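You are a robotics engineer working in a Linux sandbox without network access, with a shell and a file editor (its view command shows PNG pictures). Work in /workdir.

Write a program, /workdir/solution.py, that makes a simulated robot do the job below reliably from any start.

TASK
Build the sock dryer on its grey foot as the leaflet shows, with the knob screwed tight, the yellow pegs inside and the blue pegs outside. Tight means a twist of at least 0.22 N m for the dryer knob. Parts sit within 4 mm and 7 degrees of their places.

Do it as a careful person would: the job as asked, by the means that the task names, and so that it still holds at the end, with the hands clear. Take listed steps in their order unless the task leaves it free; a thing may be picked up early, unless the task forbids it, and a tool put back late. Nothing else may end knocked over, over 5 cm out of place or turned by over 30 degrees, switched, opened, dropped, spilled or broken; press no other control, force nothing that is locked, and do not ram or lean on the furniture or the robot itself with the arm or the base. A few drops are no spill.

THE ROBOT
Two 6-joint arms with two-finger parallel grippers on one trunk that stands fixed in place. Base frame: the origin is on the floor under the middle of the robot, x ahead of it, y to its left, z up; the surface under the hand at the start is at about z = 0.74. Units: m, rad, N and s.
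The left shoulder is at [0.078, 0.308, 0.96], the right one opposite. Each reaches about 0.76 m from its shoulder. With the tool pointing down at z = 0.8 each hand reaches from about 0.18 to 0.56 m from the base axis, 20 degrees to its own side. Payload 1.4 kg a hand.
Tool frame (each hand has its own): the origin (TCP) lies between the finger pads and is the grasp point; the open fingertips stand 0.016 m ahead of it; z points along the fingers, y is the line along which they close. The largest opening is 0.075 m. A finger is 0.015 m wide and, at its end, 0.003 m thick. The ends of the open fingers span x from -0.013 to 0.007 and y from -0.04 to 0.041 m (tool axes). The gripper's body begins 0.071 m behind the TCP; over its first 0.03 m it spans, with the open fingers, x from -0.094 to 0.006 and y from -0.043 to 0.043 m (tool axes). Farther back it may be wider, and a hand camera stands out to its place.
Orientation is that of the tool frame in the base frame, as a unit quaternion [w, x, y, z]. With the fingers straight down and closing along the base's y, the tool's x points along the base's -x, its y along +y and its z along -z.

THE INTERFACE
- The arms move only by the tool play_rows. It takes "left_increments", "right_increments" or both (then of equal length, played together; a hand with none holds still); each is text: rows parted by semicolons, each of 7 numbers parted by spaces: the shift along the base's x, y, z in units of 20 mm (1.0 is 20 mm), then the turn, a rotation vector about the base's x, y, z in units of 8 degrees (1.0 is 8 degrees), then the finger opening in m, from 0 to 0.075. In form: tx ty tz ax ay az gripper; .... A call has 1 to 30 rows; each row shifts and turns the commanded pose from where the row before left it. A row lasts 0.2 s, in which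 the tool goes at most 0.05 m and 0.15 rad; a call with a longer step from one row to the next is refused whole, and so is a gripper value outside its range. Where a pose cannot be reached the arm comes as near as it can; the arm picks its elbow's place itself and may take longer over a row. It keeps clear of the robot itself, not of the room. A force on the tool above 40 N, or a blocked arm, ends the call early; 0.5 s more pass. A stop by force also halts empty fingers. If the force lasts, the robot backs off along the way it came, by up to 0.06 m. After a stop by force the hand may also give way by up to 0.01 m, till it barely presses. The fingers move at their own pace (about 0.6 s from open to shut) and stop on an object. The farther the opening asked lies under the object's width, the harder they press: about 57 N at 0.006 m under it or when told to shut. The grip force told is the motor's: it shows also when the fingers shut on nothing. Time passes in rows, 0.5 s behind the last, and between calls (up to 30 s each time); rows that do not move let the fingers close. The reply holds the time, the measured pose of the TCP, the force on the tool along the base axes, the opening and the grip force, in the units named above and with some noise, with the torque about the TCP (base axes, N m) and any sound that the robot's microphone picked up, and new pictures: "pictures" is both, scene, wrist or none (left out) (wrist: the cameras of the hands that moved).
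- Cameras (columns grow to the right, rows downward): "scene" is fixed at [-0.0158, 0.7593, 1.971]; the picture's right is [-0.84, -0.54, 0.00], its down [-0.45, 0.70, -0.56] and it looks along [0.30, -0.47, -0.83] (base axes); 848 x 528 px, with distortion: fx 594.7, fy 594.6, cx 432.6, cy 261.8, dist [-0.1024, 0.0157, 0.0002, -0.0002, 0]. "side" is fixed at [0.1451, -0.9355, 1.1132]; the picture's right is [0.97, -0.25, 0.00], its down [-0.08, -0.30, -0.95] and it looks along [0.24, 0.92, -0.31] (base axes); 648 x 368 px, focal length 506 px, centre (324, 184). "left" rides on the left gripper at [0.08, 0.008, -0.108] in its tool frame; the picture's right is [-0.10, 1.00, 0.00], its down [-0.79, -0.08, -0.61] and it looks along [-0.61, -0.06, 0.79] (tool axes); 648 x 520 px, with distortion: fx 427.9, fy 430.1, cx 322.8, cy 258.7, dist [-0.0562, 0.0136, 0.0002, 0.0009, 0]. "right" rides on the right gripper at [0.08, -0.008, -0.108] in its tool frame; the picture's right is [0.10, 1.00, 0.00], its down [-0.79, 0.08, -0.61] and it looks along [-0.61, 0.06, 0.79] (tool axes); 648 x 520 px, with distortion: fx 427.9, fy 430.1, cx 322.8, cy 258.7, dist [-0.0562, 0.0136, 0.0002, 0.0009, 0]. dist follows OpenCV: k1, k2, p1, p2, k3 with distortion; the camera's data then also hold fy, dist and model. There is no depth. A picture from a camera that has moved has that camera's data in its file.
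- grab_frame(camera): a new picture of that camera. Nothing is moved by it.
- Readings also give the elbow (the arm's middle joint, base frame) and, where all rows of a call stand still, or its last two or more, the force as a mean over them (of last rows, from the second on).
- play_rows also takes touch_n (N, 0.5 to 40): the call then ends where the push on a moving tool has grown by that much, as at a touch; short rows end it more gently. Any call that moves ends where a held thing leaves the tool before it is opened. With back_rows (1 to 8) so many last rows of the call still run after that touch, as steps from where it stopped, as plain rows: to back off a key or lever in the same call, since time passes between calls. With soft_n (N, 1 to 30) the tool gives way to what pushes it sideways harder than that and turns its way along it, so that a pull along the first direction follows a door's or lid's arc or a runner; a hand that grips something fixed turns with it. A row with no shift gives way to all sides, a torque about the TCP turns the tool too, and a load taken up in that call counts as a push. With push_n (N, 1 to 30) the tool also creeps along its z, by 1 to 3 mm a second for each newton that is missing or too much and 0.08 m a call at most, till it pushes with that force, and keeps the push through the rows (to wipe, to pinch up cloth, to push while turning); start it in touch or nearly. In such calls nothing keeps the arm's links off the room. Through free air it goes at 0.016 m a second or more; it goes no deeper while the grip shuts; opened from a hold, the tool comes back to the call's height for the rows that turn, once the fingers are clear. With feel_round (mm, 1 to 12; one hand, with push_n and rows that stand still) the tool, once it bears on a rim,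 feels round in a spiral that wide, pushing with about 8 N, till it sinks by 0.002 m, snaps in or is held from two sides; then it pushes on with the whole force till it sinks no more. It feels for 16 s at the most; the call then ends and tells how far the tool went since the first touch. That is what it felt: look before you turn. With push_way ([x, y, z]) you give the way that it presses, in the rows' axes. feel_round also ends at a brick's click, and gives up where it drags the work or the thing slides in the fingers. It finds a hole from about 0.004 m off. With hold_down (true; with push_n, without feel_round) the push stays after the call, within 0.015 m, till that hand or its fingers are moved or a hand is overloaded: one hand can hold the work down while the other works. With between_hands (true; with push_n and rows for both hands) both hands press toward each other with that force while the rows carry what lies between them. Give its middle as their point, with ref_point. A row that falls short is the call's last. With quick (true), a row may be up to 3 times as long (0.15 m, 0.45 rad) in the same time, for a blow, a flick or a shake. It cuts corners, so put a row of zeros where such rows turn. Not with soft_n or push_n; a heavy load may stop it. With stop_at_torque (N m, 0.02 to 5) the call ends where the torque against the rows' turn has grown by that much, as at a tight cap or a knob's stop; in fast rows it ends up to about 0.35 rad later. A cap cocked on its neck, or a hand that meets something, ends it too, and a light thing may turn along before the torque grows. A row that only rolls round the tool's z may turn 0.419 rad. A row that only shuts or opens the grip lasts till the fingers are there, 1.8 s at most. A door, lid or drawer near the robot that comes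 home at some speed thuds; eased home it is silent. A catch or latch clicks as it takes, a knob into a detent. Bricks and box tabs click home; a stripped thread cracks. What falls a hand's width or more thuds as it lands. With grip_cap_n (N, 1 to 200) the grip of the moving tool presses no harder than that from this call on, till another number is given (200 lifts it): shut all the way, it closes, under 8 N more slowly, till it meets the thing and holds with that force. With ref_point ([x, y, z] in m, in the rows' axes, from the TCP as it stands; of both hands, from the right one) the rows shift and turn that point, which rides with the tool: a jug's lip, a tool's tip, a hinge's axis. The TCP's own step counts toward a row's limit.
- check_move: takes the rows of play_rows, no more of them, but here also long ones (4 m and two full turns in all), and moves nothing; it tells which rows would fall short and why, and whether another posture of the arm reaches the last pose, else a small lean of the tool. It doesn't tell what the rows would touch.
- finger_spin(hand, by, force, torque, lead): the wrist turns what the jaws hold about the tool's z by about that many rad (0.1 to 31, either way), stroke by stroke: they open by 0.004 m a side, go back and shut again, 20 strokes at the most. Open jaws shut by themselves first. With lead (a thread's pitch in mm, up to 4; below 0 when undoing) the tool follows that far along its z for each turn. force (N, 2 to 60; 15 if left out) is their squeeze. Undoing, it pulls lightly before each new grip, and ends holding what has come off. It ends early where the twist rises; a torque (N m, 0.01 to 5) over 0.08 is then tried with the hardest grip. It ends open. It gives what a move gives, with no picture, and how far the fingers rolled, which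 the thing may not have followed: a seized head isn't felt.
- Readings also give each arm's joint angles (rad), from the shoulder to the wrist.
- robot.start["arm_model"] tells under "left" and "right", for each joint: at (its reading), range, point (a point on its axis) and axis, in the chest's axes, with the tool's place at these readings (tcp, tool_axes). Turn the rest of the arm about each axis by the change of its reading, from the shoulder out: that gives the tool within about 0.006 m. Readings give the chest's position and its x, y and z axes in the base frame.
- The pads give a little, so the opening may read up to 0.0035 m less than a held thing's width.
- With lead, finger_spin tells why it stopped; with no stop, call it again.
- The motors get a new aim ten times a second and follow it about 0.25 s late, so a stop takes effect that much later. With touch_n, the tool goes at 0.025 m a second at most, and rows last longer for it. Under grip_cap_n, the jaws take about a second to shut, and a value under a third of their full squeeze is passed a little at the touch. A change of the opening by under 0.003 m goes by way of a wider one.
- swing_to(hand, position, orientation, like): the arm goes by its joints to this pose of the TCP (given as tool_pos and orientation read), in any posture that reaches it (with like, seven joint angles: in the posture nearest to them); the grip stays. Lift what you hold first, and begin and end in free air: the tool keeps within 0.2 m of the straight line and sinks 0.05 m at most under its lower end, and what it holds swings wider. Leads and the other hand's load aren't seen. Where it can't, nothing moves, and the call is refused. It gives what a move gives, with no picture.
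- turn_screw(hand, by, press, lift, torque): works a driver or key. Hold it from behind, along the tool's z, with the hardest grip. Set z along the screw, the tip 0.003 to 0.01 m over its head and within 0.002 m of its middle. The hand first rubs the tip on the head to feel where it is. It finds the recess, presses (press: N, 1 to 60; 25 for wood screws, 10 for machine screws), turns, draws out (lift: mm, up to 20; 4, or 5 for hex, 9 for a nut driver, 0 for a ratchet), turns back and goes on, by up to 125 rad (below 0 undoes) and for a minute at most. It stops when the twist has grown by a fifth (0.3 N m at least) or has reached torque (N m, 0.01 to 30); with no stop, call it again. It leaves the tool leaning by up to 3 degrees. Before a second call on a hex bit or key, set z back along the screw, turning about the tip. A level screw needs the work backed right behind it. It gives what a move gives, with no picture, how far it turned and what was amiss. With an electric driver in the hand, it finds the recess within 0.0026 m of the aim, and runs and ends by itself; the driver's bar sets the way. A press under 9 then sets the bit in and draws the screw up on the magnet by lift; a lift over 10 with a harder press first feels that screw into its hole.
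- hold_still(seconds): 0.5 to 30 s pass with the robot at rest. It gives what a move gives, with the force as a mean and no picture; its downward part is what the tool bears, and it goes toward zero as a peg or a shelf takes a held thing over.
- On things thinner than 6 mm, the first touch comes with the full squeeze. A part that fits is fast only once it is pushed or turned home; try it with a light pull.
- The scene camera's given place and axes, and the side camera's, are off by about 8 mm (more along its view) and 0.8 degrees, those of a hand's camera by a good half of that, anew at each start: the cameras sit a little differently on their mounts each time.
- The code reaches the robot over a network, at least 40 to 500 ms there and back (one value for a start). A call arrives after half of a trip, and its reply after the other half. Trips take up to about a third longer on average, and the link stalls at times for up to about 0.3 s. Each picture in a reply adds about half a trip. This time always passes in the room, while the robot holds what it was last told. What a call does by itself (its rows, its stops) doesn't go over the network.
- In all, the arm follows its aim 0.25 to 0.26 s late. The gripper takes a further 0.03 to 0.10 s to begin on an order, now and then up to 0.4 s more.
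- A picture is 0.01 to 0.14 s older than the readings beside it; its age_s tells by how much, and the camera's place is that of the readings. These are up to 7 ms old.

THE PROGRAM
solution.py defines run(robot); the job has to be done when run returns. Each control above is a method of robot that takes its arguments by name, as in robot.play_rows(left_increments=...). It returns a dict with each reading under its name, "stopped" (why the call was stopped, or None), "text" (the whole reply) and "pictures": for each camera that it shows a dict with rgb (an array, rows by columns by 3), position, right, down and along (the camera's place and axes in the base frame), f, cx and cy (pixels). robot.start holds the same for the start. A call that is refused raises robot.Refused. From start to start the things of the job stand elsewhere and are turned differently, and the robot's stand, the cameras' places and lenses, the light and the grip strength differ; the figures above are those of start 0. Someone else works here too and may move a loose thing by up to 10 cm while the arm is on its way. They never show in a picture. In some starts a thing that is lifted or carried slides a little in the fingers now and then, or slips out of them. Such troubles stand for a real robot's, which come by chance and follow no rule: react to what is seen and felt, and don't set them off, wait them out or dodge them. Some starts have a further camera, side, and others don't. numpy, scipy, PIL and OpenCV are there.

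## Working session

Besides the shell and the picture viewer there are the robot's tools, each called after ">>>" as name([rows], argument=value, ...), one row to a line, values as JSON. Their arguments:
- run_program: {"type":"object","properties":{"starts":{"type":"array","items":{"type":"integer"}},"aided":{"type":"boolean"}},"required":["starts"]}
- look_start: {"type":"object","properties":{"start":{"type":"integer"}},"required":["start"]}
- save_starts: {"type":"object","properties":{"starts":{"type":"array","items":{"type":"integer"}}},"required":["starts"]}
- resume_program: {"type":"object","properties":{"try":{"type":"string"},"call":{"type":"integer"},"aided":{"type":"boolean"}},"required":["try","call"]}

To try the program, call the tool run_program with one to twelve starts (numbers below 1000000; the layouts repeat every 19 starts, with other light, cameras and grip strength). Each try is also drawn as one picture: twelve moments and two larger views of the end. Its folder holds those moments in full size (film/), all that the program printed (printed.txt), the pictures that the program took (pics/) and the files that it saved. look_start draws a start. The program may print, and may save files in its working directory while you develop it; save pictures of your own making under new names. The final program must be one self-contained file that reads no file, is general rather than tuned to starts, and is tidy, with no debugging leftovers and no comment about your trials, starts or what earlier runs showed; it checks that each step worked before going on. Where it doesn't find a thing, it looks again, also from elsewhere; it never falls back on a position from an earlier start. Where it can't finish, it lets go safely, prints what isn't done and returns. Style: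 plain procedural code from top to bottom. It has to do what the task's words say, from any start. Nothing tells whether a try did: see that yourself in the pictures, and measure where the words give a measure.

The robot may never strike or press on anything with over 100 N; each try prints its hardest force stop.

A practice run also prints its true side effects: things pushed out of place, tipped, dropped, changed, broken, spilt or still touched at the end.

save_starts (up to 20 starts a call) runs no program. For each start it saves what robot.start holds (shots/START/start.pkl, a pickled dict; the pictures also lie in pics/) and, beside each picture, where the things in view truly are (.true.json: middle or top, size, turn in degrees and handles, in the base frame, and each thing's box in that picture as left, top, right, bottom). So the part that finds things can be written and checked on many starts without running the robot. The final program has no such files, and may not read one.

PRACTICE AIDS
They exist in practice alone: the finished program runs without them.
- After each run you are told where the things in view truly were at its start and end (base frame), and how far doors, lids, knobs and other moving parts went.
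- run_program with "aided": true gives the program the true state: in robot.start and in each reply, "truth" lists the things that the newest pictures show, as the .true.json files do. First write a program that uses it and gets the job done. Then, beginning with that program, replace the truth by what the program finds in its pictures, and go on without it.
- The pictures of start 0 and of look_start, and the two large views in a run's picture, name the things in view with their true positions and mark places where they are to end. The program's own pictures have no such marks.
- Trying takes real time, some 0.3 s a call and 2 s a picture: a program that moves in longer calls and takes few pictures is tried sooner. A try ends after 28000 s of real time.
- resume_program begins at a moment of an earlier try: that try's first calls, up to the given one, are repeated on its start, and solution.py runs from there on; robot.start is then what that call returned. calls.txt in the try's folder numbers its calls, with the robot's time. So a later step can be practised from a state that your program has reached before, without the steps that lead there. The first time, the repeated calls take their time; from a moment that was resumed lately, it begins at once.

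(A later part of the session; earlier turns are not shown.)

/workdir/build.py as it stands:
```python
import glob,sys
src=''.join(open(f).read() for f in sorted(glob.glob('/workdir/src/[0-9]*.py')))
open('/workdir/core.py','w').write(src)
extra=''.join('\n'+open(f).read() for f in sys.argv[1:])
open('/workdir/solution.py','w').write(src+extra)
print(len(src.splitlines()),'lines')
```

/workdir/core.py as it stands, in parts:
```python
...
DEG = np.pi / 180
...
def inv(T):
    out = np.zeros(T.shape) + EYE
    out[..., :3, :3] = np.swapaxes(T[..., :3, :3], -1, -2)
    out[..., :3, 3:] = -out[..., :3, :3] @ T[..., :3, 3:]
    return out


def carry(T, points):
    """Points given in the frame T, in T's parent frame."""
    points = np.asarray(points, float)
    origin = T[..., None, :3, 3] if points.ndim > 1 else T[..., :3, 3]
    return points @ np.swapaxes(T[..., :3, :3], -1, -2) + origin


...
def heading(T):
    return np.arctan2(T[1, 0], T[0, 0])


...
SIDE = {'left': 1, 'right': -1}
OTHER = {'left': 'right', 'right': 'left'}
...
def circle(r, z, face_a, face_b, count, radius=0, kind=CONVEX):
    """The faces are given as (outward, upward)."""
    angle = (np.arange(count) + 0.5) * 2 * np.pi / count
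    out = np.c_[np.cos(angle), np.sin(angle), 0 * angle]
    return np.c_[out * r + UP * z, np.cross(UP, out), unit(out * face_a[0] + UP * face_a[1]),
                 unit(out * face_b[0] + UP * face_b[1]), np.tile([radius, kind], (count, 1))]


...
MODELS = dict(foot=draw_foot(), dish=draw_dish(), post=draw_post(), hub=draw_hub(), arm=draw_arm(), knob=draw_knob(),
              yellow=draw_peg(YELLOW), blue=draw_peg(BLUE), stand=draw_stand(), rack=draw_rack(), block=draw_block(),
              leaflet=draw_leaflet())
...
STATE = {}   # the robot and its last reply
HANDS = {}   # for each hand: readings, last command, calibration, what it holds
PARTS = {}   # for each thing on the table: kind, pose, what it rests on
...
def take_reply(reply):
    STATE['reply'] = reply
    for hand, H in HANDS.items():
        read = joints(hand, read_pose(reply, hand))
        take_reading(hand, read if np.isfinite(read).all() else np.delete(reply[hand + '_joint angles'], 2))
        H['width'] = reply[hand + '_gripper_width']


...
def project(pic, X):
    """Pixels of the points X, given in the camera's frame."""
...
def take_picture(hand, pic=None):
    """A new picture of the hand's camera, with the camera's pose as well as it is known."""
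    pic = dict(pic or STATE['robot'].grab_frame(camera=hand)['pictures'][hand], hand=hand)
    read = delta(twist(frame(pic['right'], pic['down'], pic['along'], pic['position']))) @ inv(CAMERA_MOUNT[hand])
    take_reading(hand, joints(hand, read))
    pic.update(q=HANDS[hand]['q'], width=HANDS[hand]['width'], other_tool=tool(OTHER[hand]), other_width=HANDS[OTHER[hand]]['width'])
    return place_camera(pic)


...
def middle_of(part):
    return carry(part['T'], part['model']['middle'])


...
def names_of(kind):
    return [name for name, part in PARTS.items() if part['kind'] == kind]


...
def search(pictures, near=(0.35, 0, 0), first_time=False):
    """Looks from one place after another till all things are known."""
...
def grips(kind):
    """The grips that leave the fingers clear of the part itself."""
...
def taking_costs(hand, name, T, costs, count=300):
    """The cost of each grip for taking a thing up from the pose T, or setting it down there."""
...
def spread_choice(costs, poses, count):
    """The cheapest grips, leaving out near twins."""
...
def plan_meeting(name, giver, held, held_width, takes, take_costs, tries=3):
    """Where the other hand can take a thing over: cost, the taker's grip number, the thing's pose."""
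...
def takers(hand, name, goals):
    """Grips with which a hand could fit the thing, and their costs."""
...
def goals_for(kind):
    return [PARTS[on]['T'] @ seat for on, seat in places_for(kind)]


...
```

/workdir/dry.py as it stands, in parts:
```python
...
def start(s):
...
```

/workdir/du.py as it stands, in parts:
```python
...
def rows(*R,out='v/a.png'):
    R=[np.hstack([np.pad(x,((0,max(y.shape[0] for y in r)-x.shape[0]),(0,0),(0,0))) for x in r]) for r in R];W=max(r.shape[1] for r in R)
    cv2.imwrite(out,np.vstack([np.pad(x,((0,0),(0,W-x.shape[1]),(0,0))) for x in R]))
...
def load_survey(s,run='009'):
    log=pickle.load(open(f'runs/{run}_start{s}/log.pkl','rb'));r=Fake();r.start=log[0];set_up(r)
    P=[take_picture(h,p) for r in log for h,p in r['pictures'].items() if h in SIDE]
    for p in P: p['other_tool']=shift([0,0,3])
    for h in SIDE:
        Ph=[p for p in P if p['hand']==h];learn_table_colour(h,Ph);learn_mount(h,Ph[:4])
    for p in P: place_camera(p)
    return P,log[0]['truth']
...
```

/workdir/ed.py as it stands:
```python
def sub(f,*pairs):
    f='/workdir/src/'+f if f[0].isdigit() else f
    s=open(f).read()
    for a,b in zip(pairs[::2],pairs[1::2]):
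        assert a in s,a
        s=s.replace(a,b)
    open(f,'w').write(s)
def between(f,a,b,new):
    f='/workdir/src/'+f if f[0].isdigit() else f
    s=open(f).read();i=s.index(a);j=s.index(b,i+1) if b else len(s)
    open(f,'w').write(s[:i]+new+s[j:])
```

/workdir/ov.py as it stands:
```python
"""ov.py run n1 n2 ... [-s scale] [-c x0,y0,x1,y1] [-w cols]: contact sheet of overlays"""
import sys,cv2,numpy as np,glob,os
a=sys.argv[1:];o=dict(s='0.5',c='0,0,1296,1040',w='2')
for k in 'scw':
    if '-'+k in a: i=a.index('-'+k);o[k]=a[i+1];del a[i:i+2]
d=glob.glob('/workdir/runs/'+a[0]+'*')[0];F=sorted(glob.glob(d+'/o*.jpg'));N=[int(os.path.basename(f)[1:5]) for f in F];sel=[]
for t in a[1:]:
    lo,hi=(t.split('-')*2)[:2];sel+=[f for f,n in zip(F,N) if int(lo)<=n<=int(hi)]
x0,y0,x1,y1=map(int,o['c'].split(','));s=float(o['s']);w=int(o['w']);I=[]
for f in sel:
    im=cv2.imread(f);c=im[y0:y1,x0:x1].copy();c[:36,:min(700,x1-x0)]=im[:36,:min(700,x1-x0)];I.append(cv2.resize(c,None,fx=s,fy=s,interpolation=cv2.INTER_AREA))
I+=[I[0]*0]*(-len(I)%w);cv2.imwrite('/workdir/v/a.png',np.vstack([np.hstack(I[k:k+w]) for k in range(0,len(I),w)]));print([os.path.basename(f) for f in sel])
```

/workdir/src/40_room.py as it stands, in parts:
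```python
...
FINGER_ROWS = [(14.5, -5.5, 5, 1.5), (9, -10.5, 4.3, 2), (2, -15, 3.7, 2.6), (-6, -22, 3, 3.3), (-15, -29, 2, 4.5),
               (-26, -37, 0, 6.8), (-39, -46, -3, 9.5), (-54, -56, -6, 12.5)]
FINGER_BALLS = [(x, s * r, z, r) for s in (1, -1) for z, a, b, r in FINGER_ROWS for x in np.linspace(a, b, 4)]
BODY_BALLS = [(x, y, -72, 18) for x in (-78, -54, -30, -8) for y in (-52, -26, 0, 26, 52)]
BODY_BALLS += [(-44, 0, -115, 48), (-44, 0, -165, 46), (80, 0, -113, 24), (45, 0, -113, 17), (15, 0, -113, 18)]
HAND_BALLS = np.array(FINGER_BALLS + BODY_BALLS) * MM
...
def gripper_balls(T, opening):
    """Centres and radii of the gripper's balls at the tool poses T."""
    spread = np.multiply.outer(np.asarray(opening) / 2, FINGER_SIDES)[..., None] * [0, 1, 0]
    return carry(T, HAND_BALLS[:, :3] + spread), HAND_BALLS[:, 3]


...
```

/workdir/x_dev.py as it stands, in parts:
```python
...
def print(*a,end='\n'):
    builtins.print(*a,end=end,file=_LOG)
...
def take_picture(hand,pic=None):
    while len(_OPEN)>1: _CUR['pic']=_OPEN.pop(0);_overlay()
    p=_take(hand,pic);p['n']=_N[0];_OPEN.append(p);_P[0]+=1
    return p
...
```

View /workdir/v/a.png

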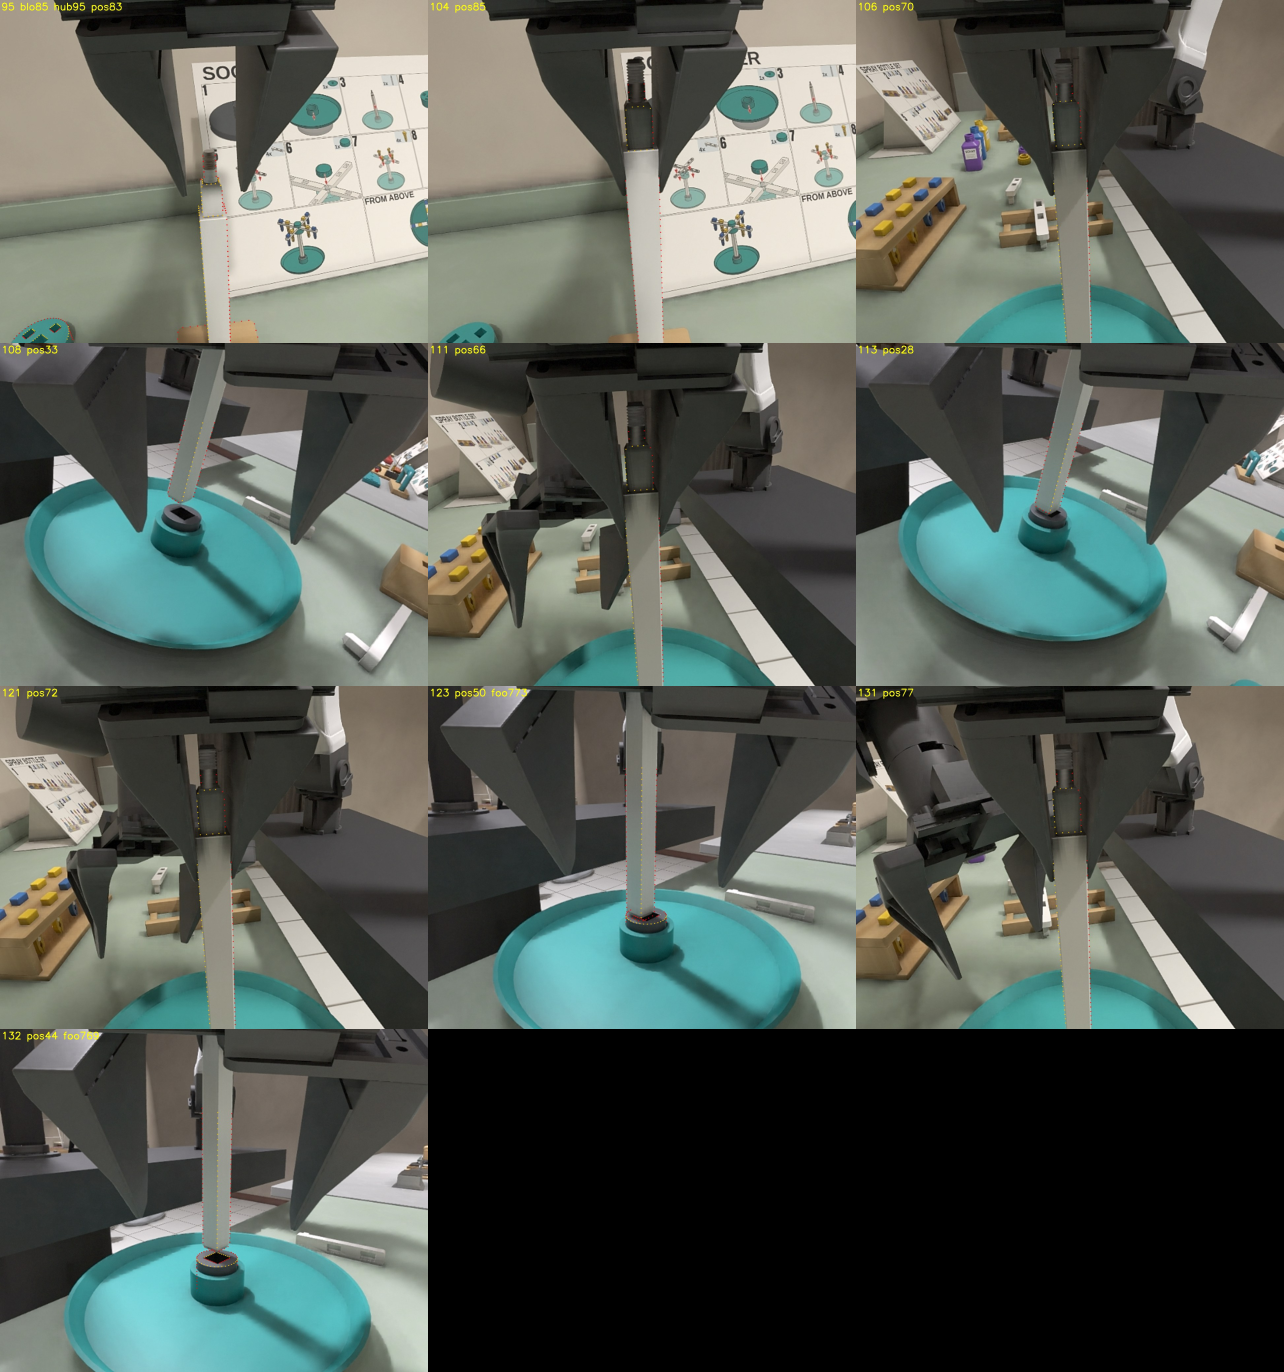

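```bash
cd /workdir && python ov.py 013_start19 108 123 132 -s 1 -c 440,200,860,860 -w 3
```

```text
['o0108.jpg', 'o0123.jpg', 'o0132.jpg']
```

View /workdir/v/a.png

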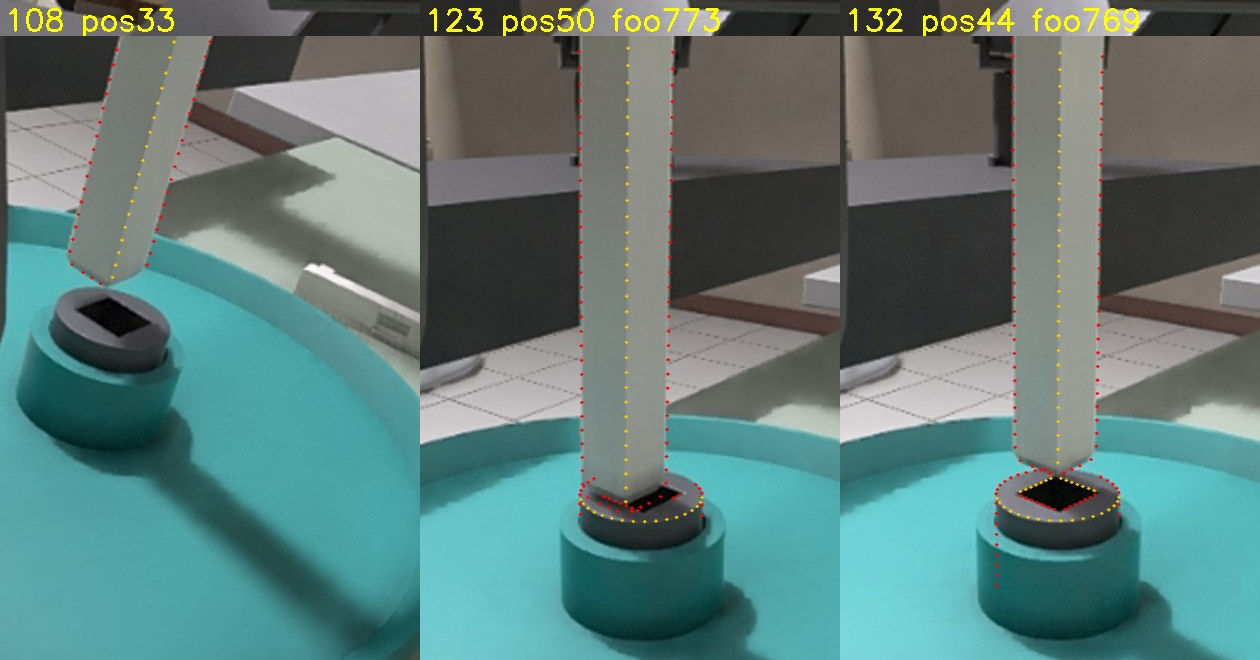

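```bash
cd /workdir && python ov.py 013_start23 125-135 -s 0.5 -c 200,100,1100,900 -w 3 && cp v/a.png v/b.png && python ov.py 013_start23 439-462 -s 0.5 -c 200,100,1100,900 -w 3 && python -c "
import cv2,numpy as np
a,b=cv2.imread('v/b.png'),cv2.imread('v/a.png');cv2.imwrite('v/a.png',np.vstack([a[:400],b]))"
```

```text
['o0130.jpg']
['o0441.jpg', 'o0448.jpg', 'o0451.jpg', 'o0454.jpg', 'o0457.jpg', 'o0458.jpg']
```

View /workdir/v/a.png

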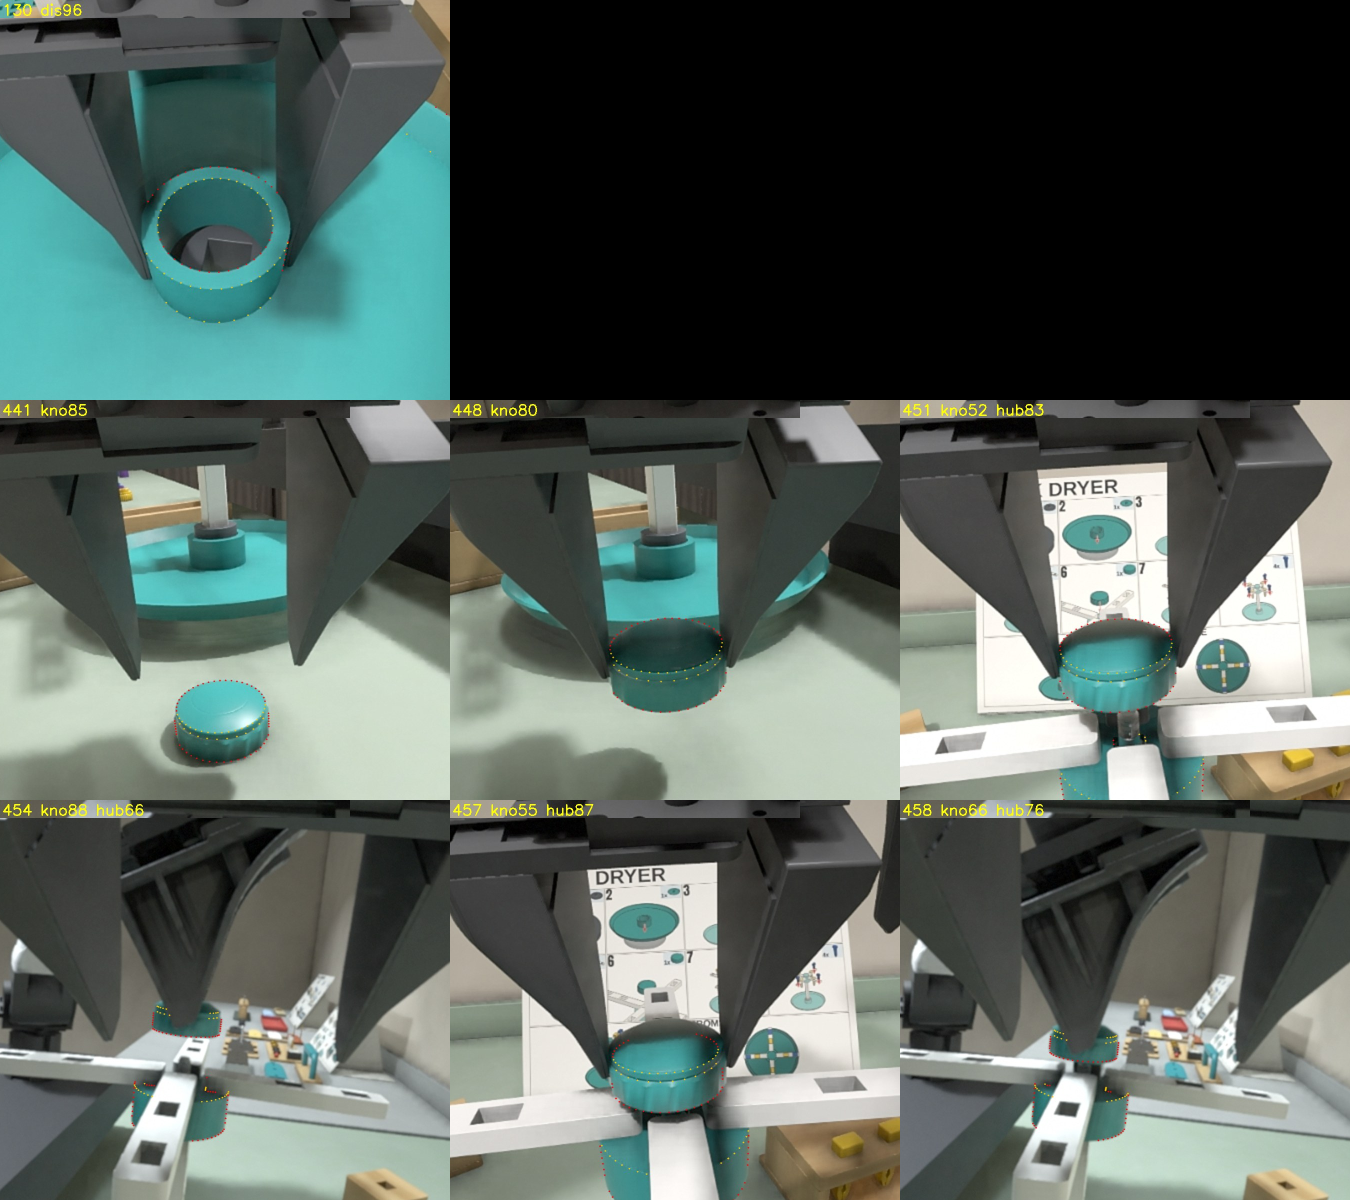

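```bash
cd /workdir && cat > t22.py <<'E'
from dry import *
for s in map(int,sys.argv[1:]):
    b=start(s);H,A=pickle.load(open('v/fail%d.pkl'%s,'rb'));HANDS.update(H);PARTS.clear();PARTS.update({n:dict(p,model=MODELS[p['kind']]) for n,p in A.items()})
    goals=goals_for('arm');table=grips('arm')
    for n in names_of('arm'):
        if PARTS[n]['state']!='loose': continue
        print(s,n,(middle_of(PARTS[n])*1000).round(),'head %.0f'%(heading(PARTS[n]['T'])/DEG),'z.',PARTS[n]['T'][2,:3],'goals',[round(heading(g)/DEG) for g in goals])
        for h in SIDE:
            c=taking_costs(h,n,PARTS[n]['T'],table['cost']);t,tc=takers(OTHER[h],n,goals);g=spread_choice(c,table['pose'],14)
            print('   ',h,'takes',np.isfinite(c).sum(),'takers',len(t),tc[:1],'meet',[round(plan_meeting(n,h,table['pose'][k],table['width'][k],t,tc)[0],1) for k in g[:5]] if len(t) else None)
E
python t22.py 2 3 7 10 11 12 14 18
```

```text
2 arm0 [ 220. -305.  760.] head -86 z. [0. 0. 1.] goals [180]
    left takes 0 takers 25 [0.44] meet []
    right takes 0 takers 29 [0.31] meet []
3 arm0 [ 200. -202.  760.] head -74 z. [0. 0. 1.] goals [-180]
    left takes 0 takers 28 [0.41] meet []
    right takes 0 takers 28 [0.41] meet []
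7 arm0 [ 223. -163.  760.] head -99 z. [0. 0. 1.] goals [0, 180]
    left takes 0 takers 40 [0.44] meet []
    right takes 0 takers 40 [0.29] meet []
7 arm3 [ 667. -195.  746.] head -76 z. [-0.19  0.    0.98] goals [0, 180]
    left takes 0 takers 40 [0.44] meet []
    right takes 0 takers 40 [0.29] meet []
10 arm1 [ 216. -181.  760.] head -80 z. [0. 0. 1.] goals [-180]
    left takes 0 takers 25 [0.44] meet []
    right takes 2 takers 29 [0.32] meet [inf, inf]
11 arm0 [ 181. -346.  760.] head -90 z. [0. 0. 1.] goals [-180]
    left takes 0 takers 25 [0.44] meet []
    right takes 0 takers 29 [0.31] meet []
12 arm3 [ 461. -114.  749.] head 7 z. [0. 1. 0.] goals [180]
    left takes 0 takers 25 [0.44] meet []
    right takes 0 takers 29 [0.31] meet []
14 arm1 [ 203. -266.  760.] head -95 z. [0. 0. 1.] goals [180]
    left takes 0 takers 25 [0.44] meet []
    right takes 0 takers 29 [0.31] meet []
18 arm0 [ 296. -349.  749.] head -5 z. [ 0. -1.  0.] goals [0]
    left takes 0 takers 17 [0.44] meet []
    right takes 4 takers 23 [0.28] meet [inf, inf, inf]
```

```bash
cd /workdir && ls runs/013_start23/pics | sed -n '130,150p' | tr '\n' ' '; grep -n grab runs/013_start23/texts.txt | sed -n '60,72p' | cut -c1-60 | tr '\n' ' '; cat runs/013_start23/pics/$(ls runs/013_start23/pics | grep json | sed -n 60p) | head -c 700; python ov.py 013_start23 336-360 -s 0.33 -w 3
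```

```text
351_right.png 354_right.json 354_right.png 366_right.json 366_right.png 373_right.json 373_right.png 378_right.json 378_right.png 380_left.json 380_left.png 388_left.json 388_left.png 392_left.json 392_left.png 396_left.json 396_left.png 407_right.json 407_right.png 415_right.json 415_right.png 308:308 grab_frame {'camera': 'right'} taken 311:311 grab_frame {'camera': 'right'} taken 314:314 grab_frame {'camera': 'right'} taken 325:325 grab_frame {'camera': 'right'} taken 332:332 grab_frame {'camera': 'right'} taken 336:336 grab_frame {'camera': 'right'} taken 338:338 grab_frame {'camera': 'left'} taken 346:346 grab_frame {'camera': 'left'} taken 350:350 grab_frame {'camera': 'left'} taken 353:353 grab_frame {'camera': 'left'} taken 364:364 grab_frame {'camera': 'right'} taken 372:372 grab_frame {'camera': 'right'} taken 375:375 grab_frame {'camera': 'right'} taken {"position": [0.4652, 0.3804, 0.8447], "right": [0.1177, 0.9916, 0.0538], "down": [0.4132, -0.0982, 0.9054], "along": [0.9031, -0.0843, -0.4212], "f": 427.9, "cx": 322.8, "cy": 258.7, "fy": 430.1, "dist": [-0.0562, 0.0136, 0.0002, 0.0009, 0], "model": "radial", "age_s": 0.034}['o0336.jpg', 'o0338.jpg', 'o0346.jpg', 'o0350.jpg', 'o0353.jpg']
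```

View /workdir/v/a.png

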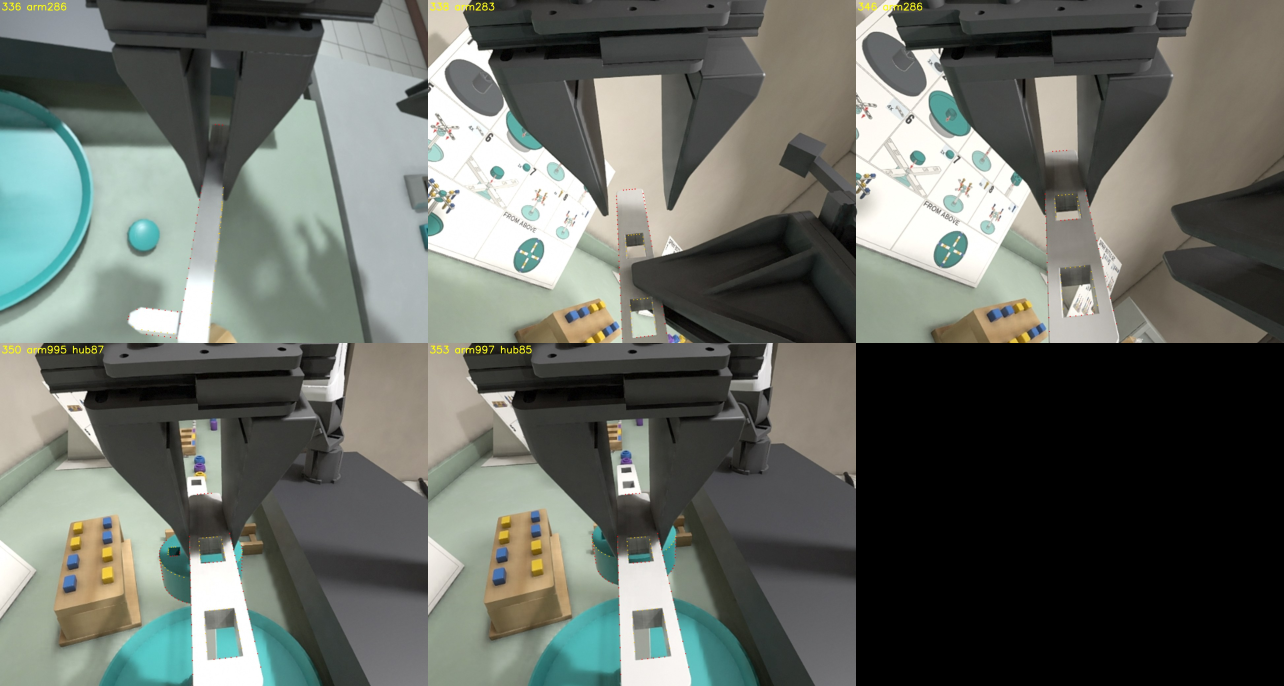

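```bash
cd /workdir && cat >> du.py <<'E'
import glob,re
from PIL import Image
def load_cp(run,n):
    d=glob.glob('/workdir/runs/'+run+'*')[0];c=max(k for k in (int(os.path.basename(f)[2:-4]) for f in glob.glob(d+'/cp*.pkl')) if k<=n)
    k,_,S,H,A=pickle.load(open(f'{d}/cp{c}.pkl','rb'));STATE.update(S);HANDS.update(H);PARTS.clear();PARTS.update({n:dict(p,model=MODELS[p['kind']]) for n,p in A.items()});return d
def load_call(run,n,cp=True):
    d=load_cp(run,n) if cp else glob.glob('/workdir/runs/'+run+'*')[0];L={int(l.split()[0]):l for l in open(d+'/texts.txt')}
    l=L[max(k for k in L if k<=n and 'tool_pos' in L[k])];r={}
    for f in l.split(' | '):
        m=re.search(r'((left|right)_[a-z_ ]+): (.*)',f)
        if m:
            try: r[m[1]]=eval(m[3])
            except: pass
    take_reply(r);h=re.search("'camera': '(\\w+)'",L[n])[1];off=min(L)-1
    f=glob.glob(f'{d}/pics/*{n+1:03d}_{h}.png')[0];p=json.load(open(f[:-3]+'json'));p['rgb']=np.array(Image.open(f))[...,:3]
    return take_picture(h,p)
E
python - <<'E'
from ed import *
sub('40_room.py',"BODY_BALLS = [(x, y, -72, 18) for x in (-78, -54, -30, -8) for y in (-52, -26, 0, 26, 52)]\nBODY_BALLS += [(-44, 0, -115, 48),","BODY_BALLS = [(x, y, -75, 15) for x in (-74, -54, -34, -14) for y in (-36, -12, 12, 36)]\nBODY_BALLS += [(-44, 0, -112, 48),")
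E
python build.py x_dev.py; cat > t23.py <<'E'
from du import *
R=[]
for run,n in (('013_start19',131),('013_start23',458),('013_start23',388),('013_start19',121)):
    try: p=load_call(run,n)
    except Exception as e: print(run,n,repr(e));continue
    im=(255*(p['rgb'][...,::-1]/255.)**0.55).astype(np.uint8).copy();c,r=gripper_balls(p['other_tool'],p['other_width']);X=carry(inv(p['T']),c);m=np.zeros(im.shape[:2],np.uint8)
    for x,u,rr in zip(X,project(p,X),r):
        if x[2]>.03: cv2.circle(m,tuple(u.astype(int)),int(p['f']*rr/x[2]),255,-1)
    im[cv2.Canny(m,50,99)>0]=(0,0,255);R.append(im[::-1,::-1])
R+=[R[0]*0]*(4-len(R));rows(R[:2],R[2:])
E
python t23.py
```

```text
2155 lines
013_start19 131 IndexError('list index out of range')
013_start23 458 IndexError('list index out of range')
013_start23 388 TypeError("'NoneType' object is not subscriptable")
013_start19 121 IndexError('list index out of range')Traceback (most recent call last):
  File "/workdir/t23.py", line 10, in <module>
    R+=[R[0]*0]*(4-len(R));rows(R[:2],R[2:])
        ~^^^
IndexError: list index out of range
```

View /workdir/v/a.png

```text
The path /workdir/v/a.png does not exist. Please provide a valid path.
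```

```bash
cd /workdir && ls runs/013_start23/pics | grep png | tr '\n' ' ' | cut -c1-900; echo; grep grab runs/013_start23/texts.txt | cut -d' ' -f1 | tr '\n' ' ' | cut -c1-400; echo; sed -n 1,22p runs/013_start23/calls.txt | tr '\n' '|'
```

```text
000_left.png 000_right.png 000_scene.png 000_side.png 002_left.png 003_right.png 006_left.png 007_right.png 009_left.png 010_right.png 013_left.png 014_right.png 016_left.png 017_right.png 022_left.png 029_left.png 038_left.png 042_right.png 053_right.png 062_right.png 066_right.png 074_right.png 083_right.png 085_left.png 088_left.png 131_left.png 135_left.png 141_left.png 144_left.png 146_left.png 154_left.png 163_left.png 176_left.png 186_left.png 188_left.png 192_right.png 195_left.png 196_right.png 204_left.png 205_right.png 215_left.png 216_right.png 229_left.png 230_right.png 240_left.png 241_right.png 249_left.png 250_right.png 260_left.png 261_right.png 271_left.png 272_right.png 286_left.png 287_right.png 290_left.png 291_right.png 299_left.png 301_right.png 317_left.png 326_left.png 328_left.png 331_left.png 343_right.png 348_right.png 351_right.png 354_right.png 366_right.png

2 3 5 6 8 9 11 12 14 15 18 24 31 34 43 50 53 60 67 69 71 109 112 118 120 122 130 138 149 158 160 163 166 167 175 176 185 186 197 198 207 208 216 217 226 227 236 237 250 251 254 255 262 264 279 287 289 292 303 308 311 314 325 332 336 338 346 350 353 364 372 375 378 389 392 395 405 410 412 416 424 427 430 441 448 451 454 457 458 469 476 482 488 494 500 506 512 518 524 530 536 542 548 554 560 566 578

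1 3.7 s play_rows|2 3.9 s grab_frame|3 4.2 s grab_frame|4 7.2 s play_rows|5 7.4 s grab_frame|6 7.7 s grab_frame|7 9.7 s play_rows|8 9.9 s grab_frame|9 10.2 s grab_frame|10 13.1 s play_rows|11 13.3 s grab_frame|12 13.6 s grab_frame|13 17.0 s play_rows|14 17.2 s grab_frame|15 17.5 s grab_frame|16 43.5 s play_rows|17 49.4 s play_rows|18 49.6 s grab_frame|19 51.5 s play_rows|20 53.0 s play_rows|21 54.1 s play_rows|22 55.7 s play_rows|
```

```bash
cd /workdir && python - <<'E'
from ed import *
sub('du.py',"f=glob.glob(f'{d}/pics/*{n+1:03d}_{h}.png')[0];","G=[k for k in L if 'grab_frame' in L[k]];f=sorted(glob.glob(f'{d}/pics/*.png'),key=lambda f:int(os.path.basename(f).split('_')[0]))[G.index(n)-len(G)];")
sub('t23.py',"388","389")
sub('t23.py',"('013_start19',121)","('013_start23',338)")
E
python t23.py
```

```text
(no output)
```

View /workdir/v/a.png

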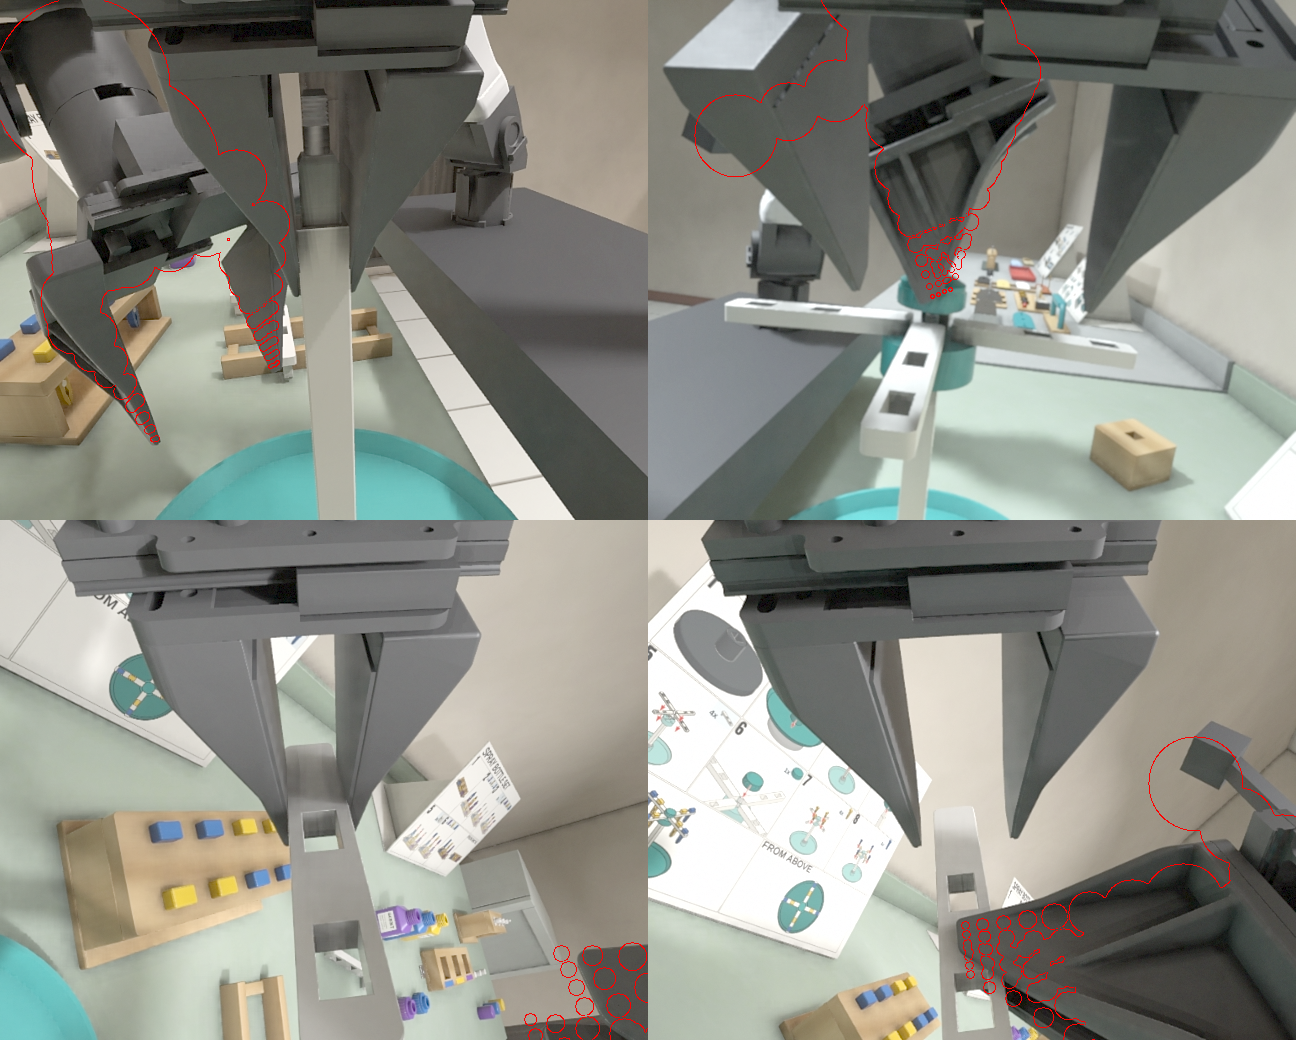

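```bash
cd /workdir && python - <<'E'
from ed import *
sub('40_room.py',"(-26, -37, 0, 6.8), (-39, -46, -3, 9.5), (-54, -56, -6, 12.5)]","(-26, -38, 0, 6.8), (-39, -52, -3, 9.5), (-54, -74, -6, 12.5)]",
"(80, 0, -113, 24), (45, 0, -113, 17), (15, 0, -113, 18)]","(82, 0, -118, 24), (48, 0, -118, 18), (17, 0, -113, 20)]")
E
python build.py x_dev.py; python t22.py 2 3 7 10 11 12 14 18
```

```text
2155 lines
2 arm0 [ 220. -305.  760.] head -86 z. [0. 0. 1.] goals [180]
    left takes 10 takers 24 [0.44] meet [inf, inf, inf, inf]
    right takes 92 takers 28 [0.31] meet [inf, inf, inf, inf, inf]
3 arm0 [ 200. -202.  760.] head -74 z. [0. 0. 1.] goals [-180]
    left takes 0 takers 27 [0.41] meet []
    right takes 11 takers 27 [0.41] meet [inf, inf, inf, inf, inf]
7 arm0 [ 223. -163.  760.] head -99 z. [0. 0. 1.] goals [0, 180]
    left takes 21 takers 40 [0.44] meet [inf, inf, inf, inf, inf]
    right takes 46 takers 40 [0.29] meet [inf, inf, inf, inf, inf]
7 arm3 [ 667. -195.  746.] head -76 z. [-0.19  0.    0.98] goals [0, 180]
    left takes 0 takers 40 [0.44] meet []
    right takes 0 takers 40 [0.29] meet []
10 arm1 [ 216. -181.  760.] head -80 z. [0. 0. 1.] goals [-180]
    left takes 5 takers 24 [0.44] meet [inf, inf]
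    right takes 68 takers 28 [0.32] meet [inf, inf, inf, inf, inf]
11 arm0 [ 181. -346.  760.] head -90 z. [0. 0. 1.] goals [-180]
    left takes 0 takers 24 [0.44] meet []
    right takes 0 takers 28 [0.31] meet []
12 arm3 [ 461. -114.  749.] head 7 z. [0. 1. 0.] goals [180]
    left takes 0 takers 24 [0.44] meet []
    right takes 0 takers 28 [0.31] meet []
14 arm1 [ 203. -266.  760.] head -95 z. [0. 0. 1.] goals [180]
    left takes 0 takers 24 [0.44] meet []
    right takes 0 takers 28 [0.31] meet []
18 arm0 [ 296. -349.  749.] head -5 z. [ 0. -1.  0.] goals [0]
    left takes 0 takers 17 [0.44] meet []
    right takes 5 takers 23 [0.28] meet [inf, inf, inf, np.float64(1.6)]
```

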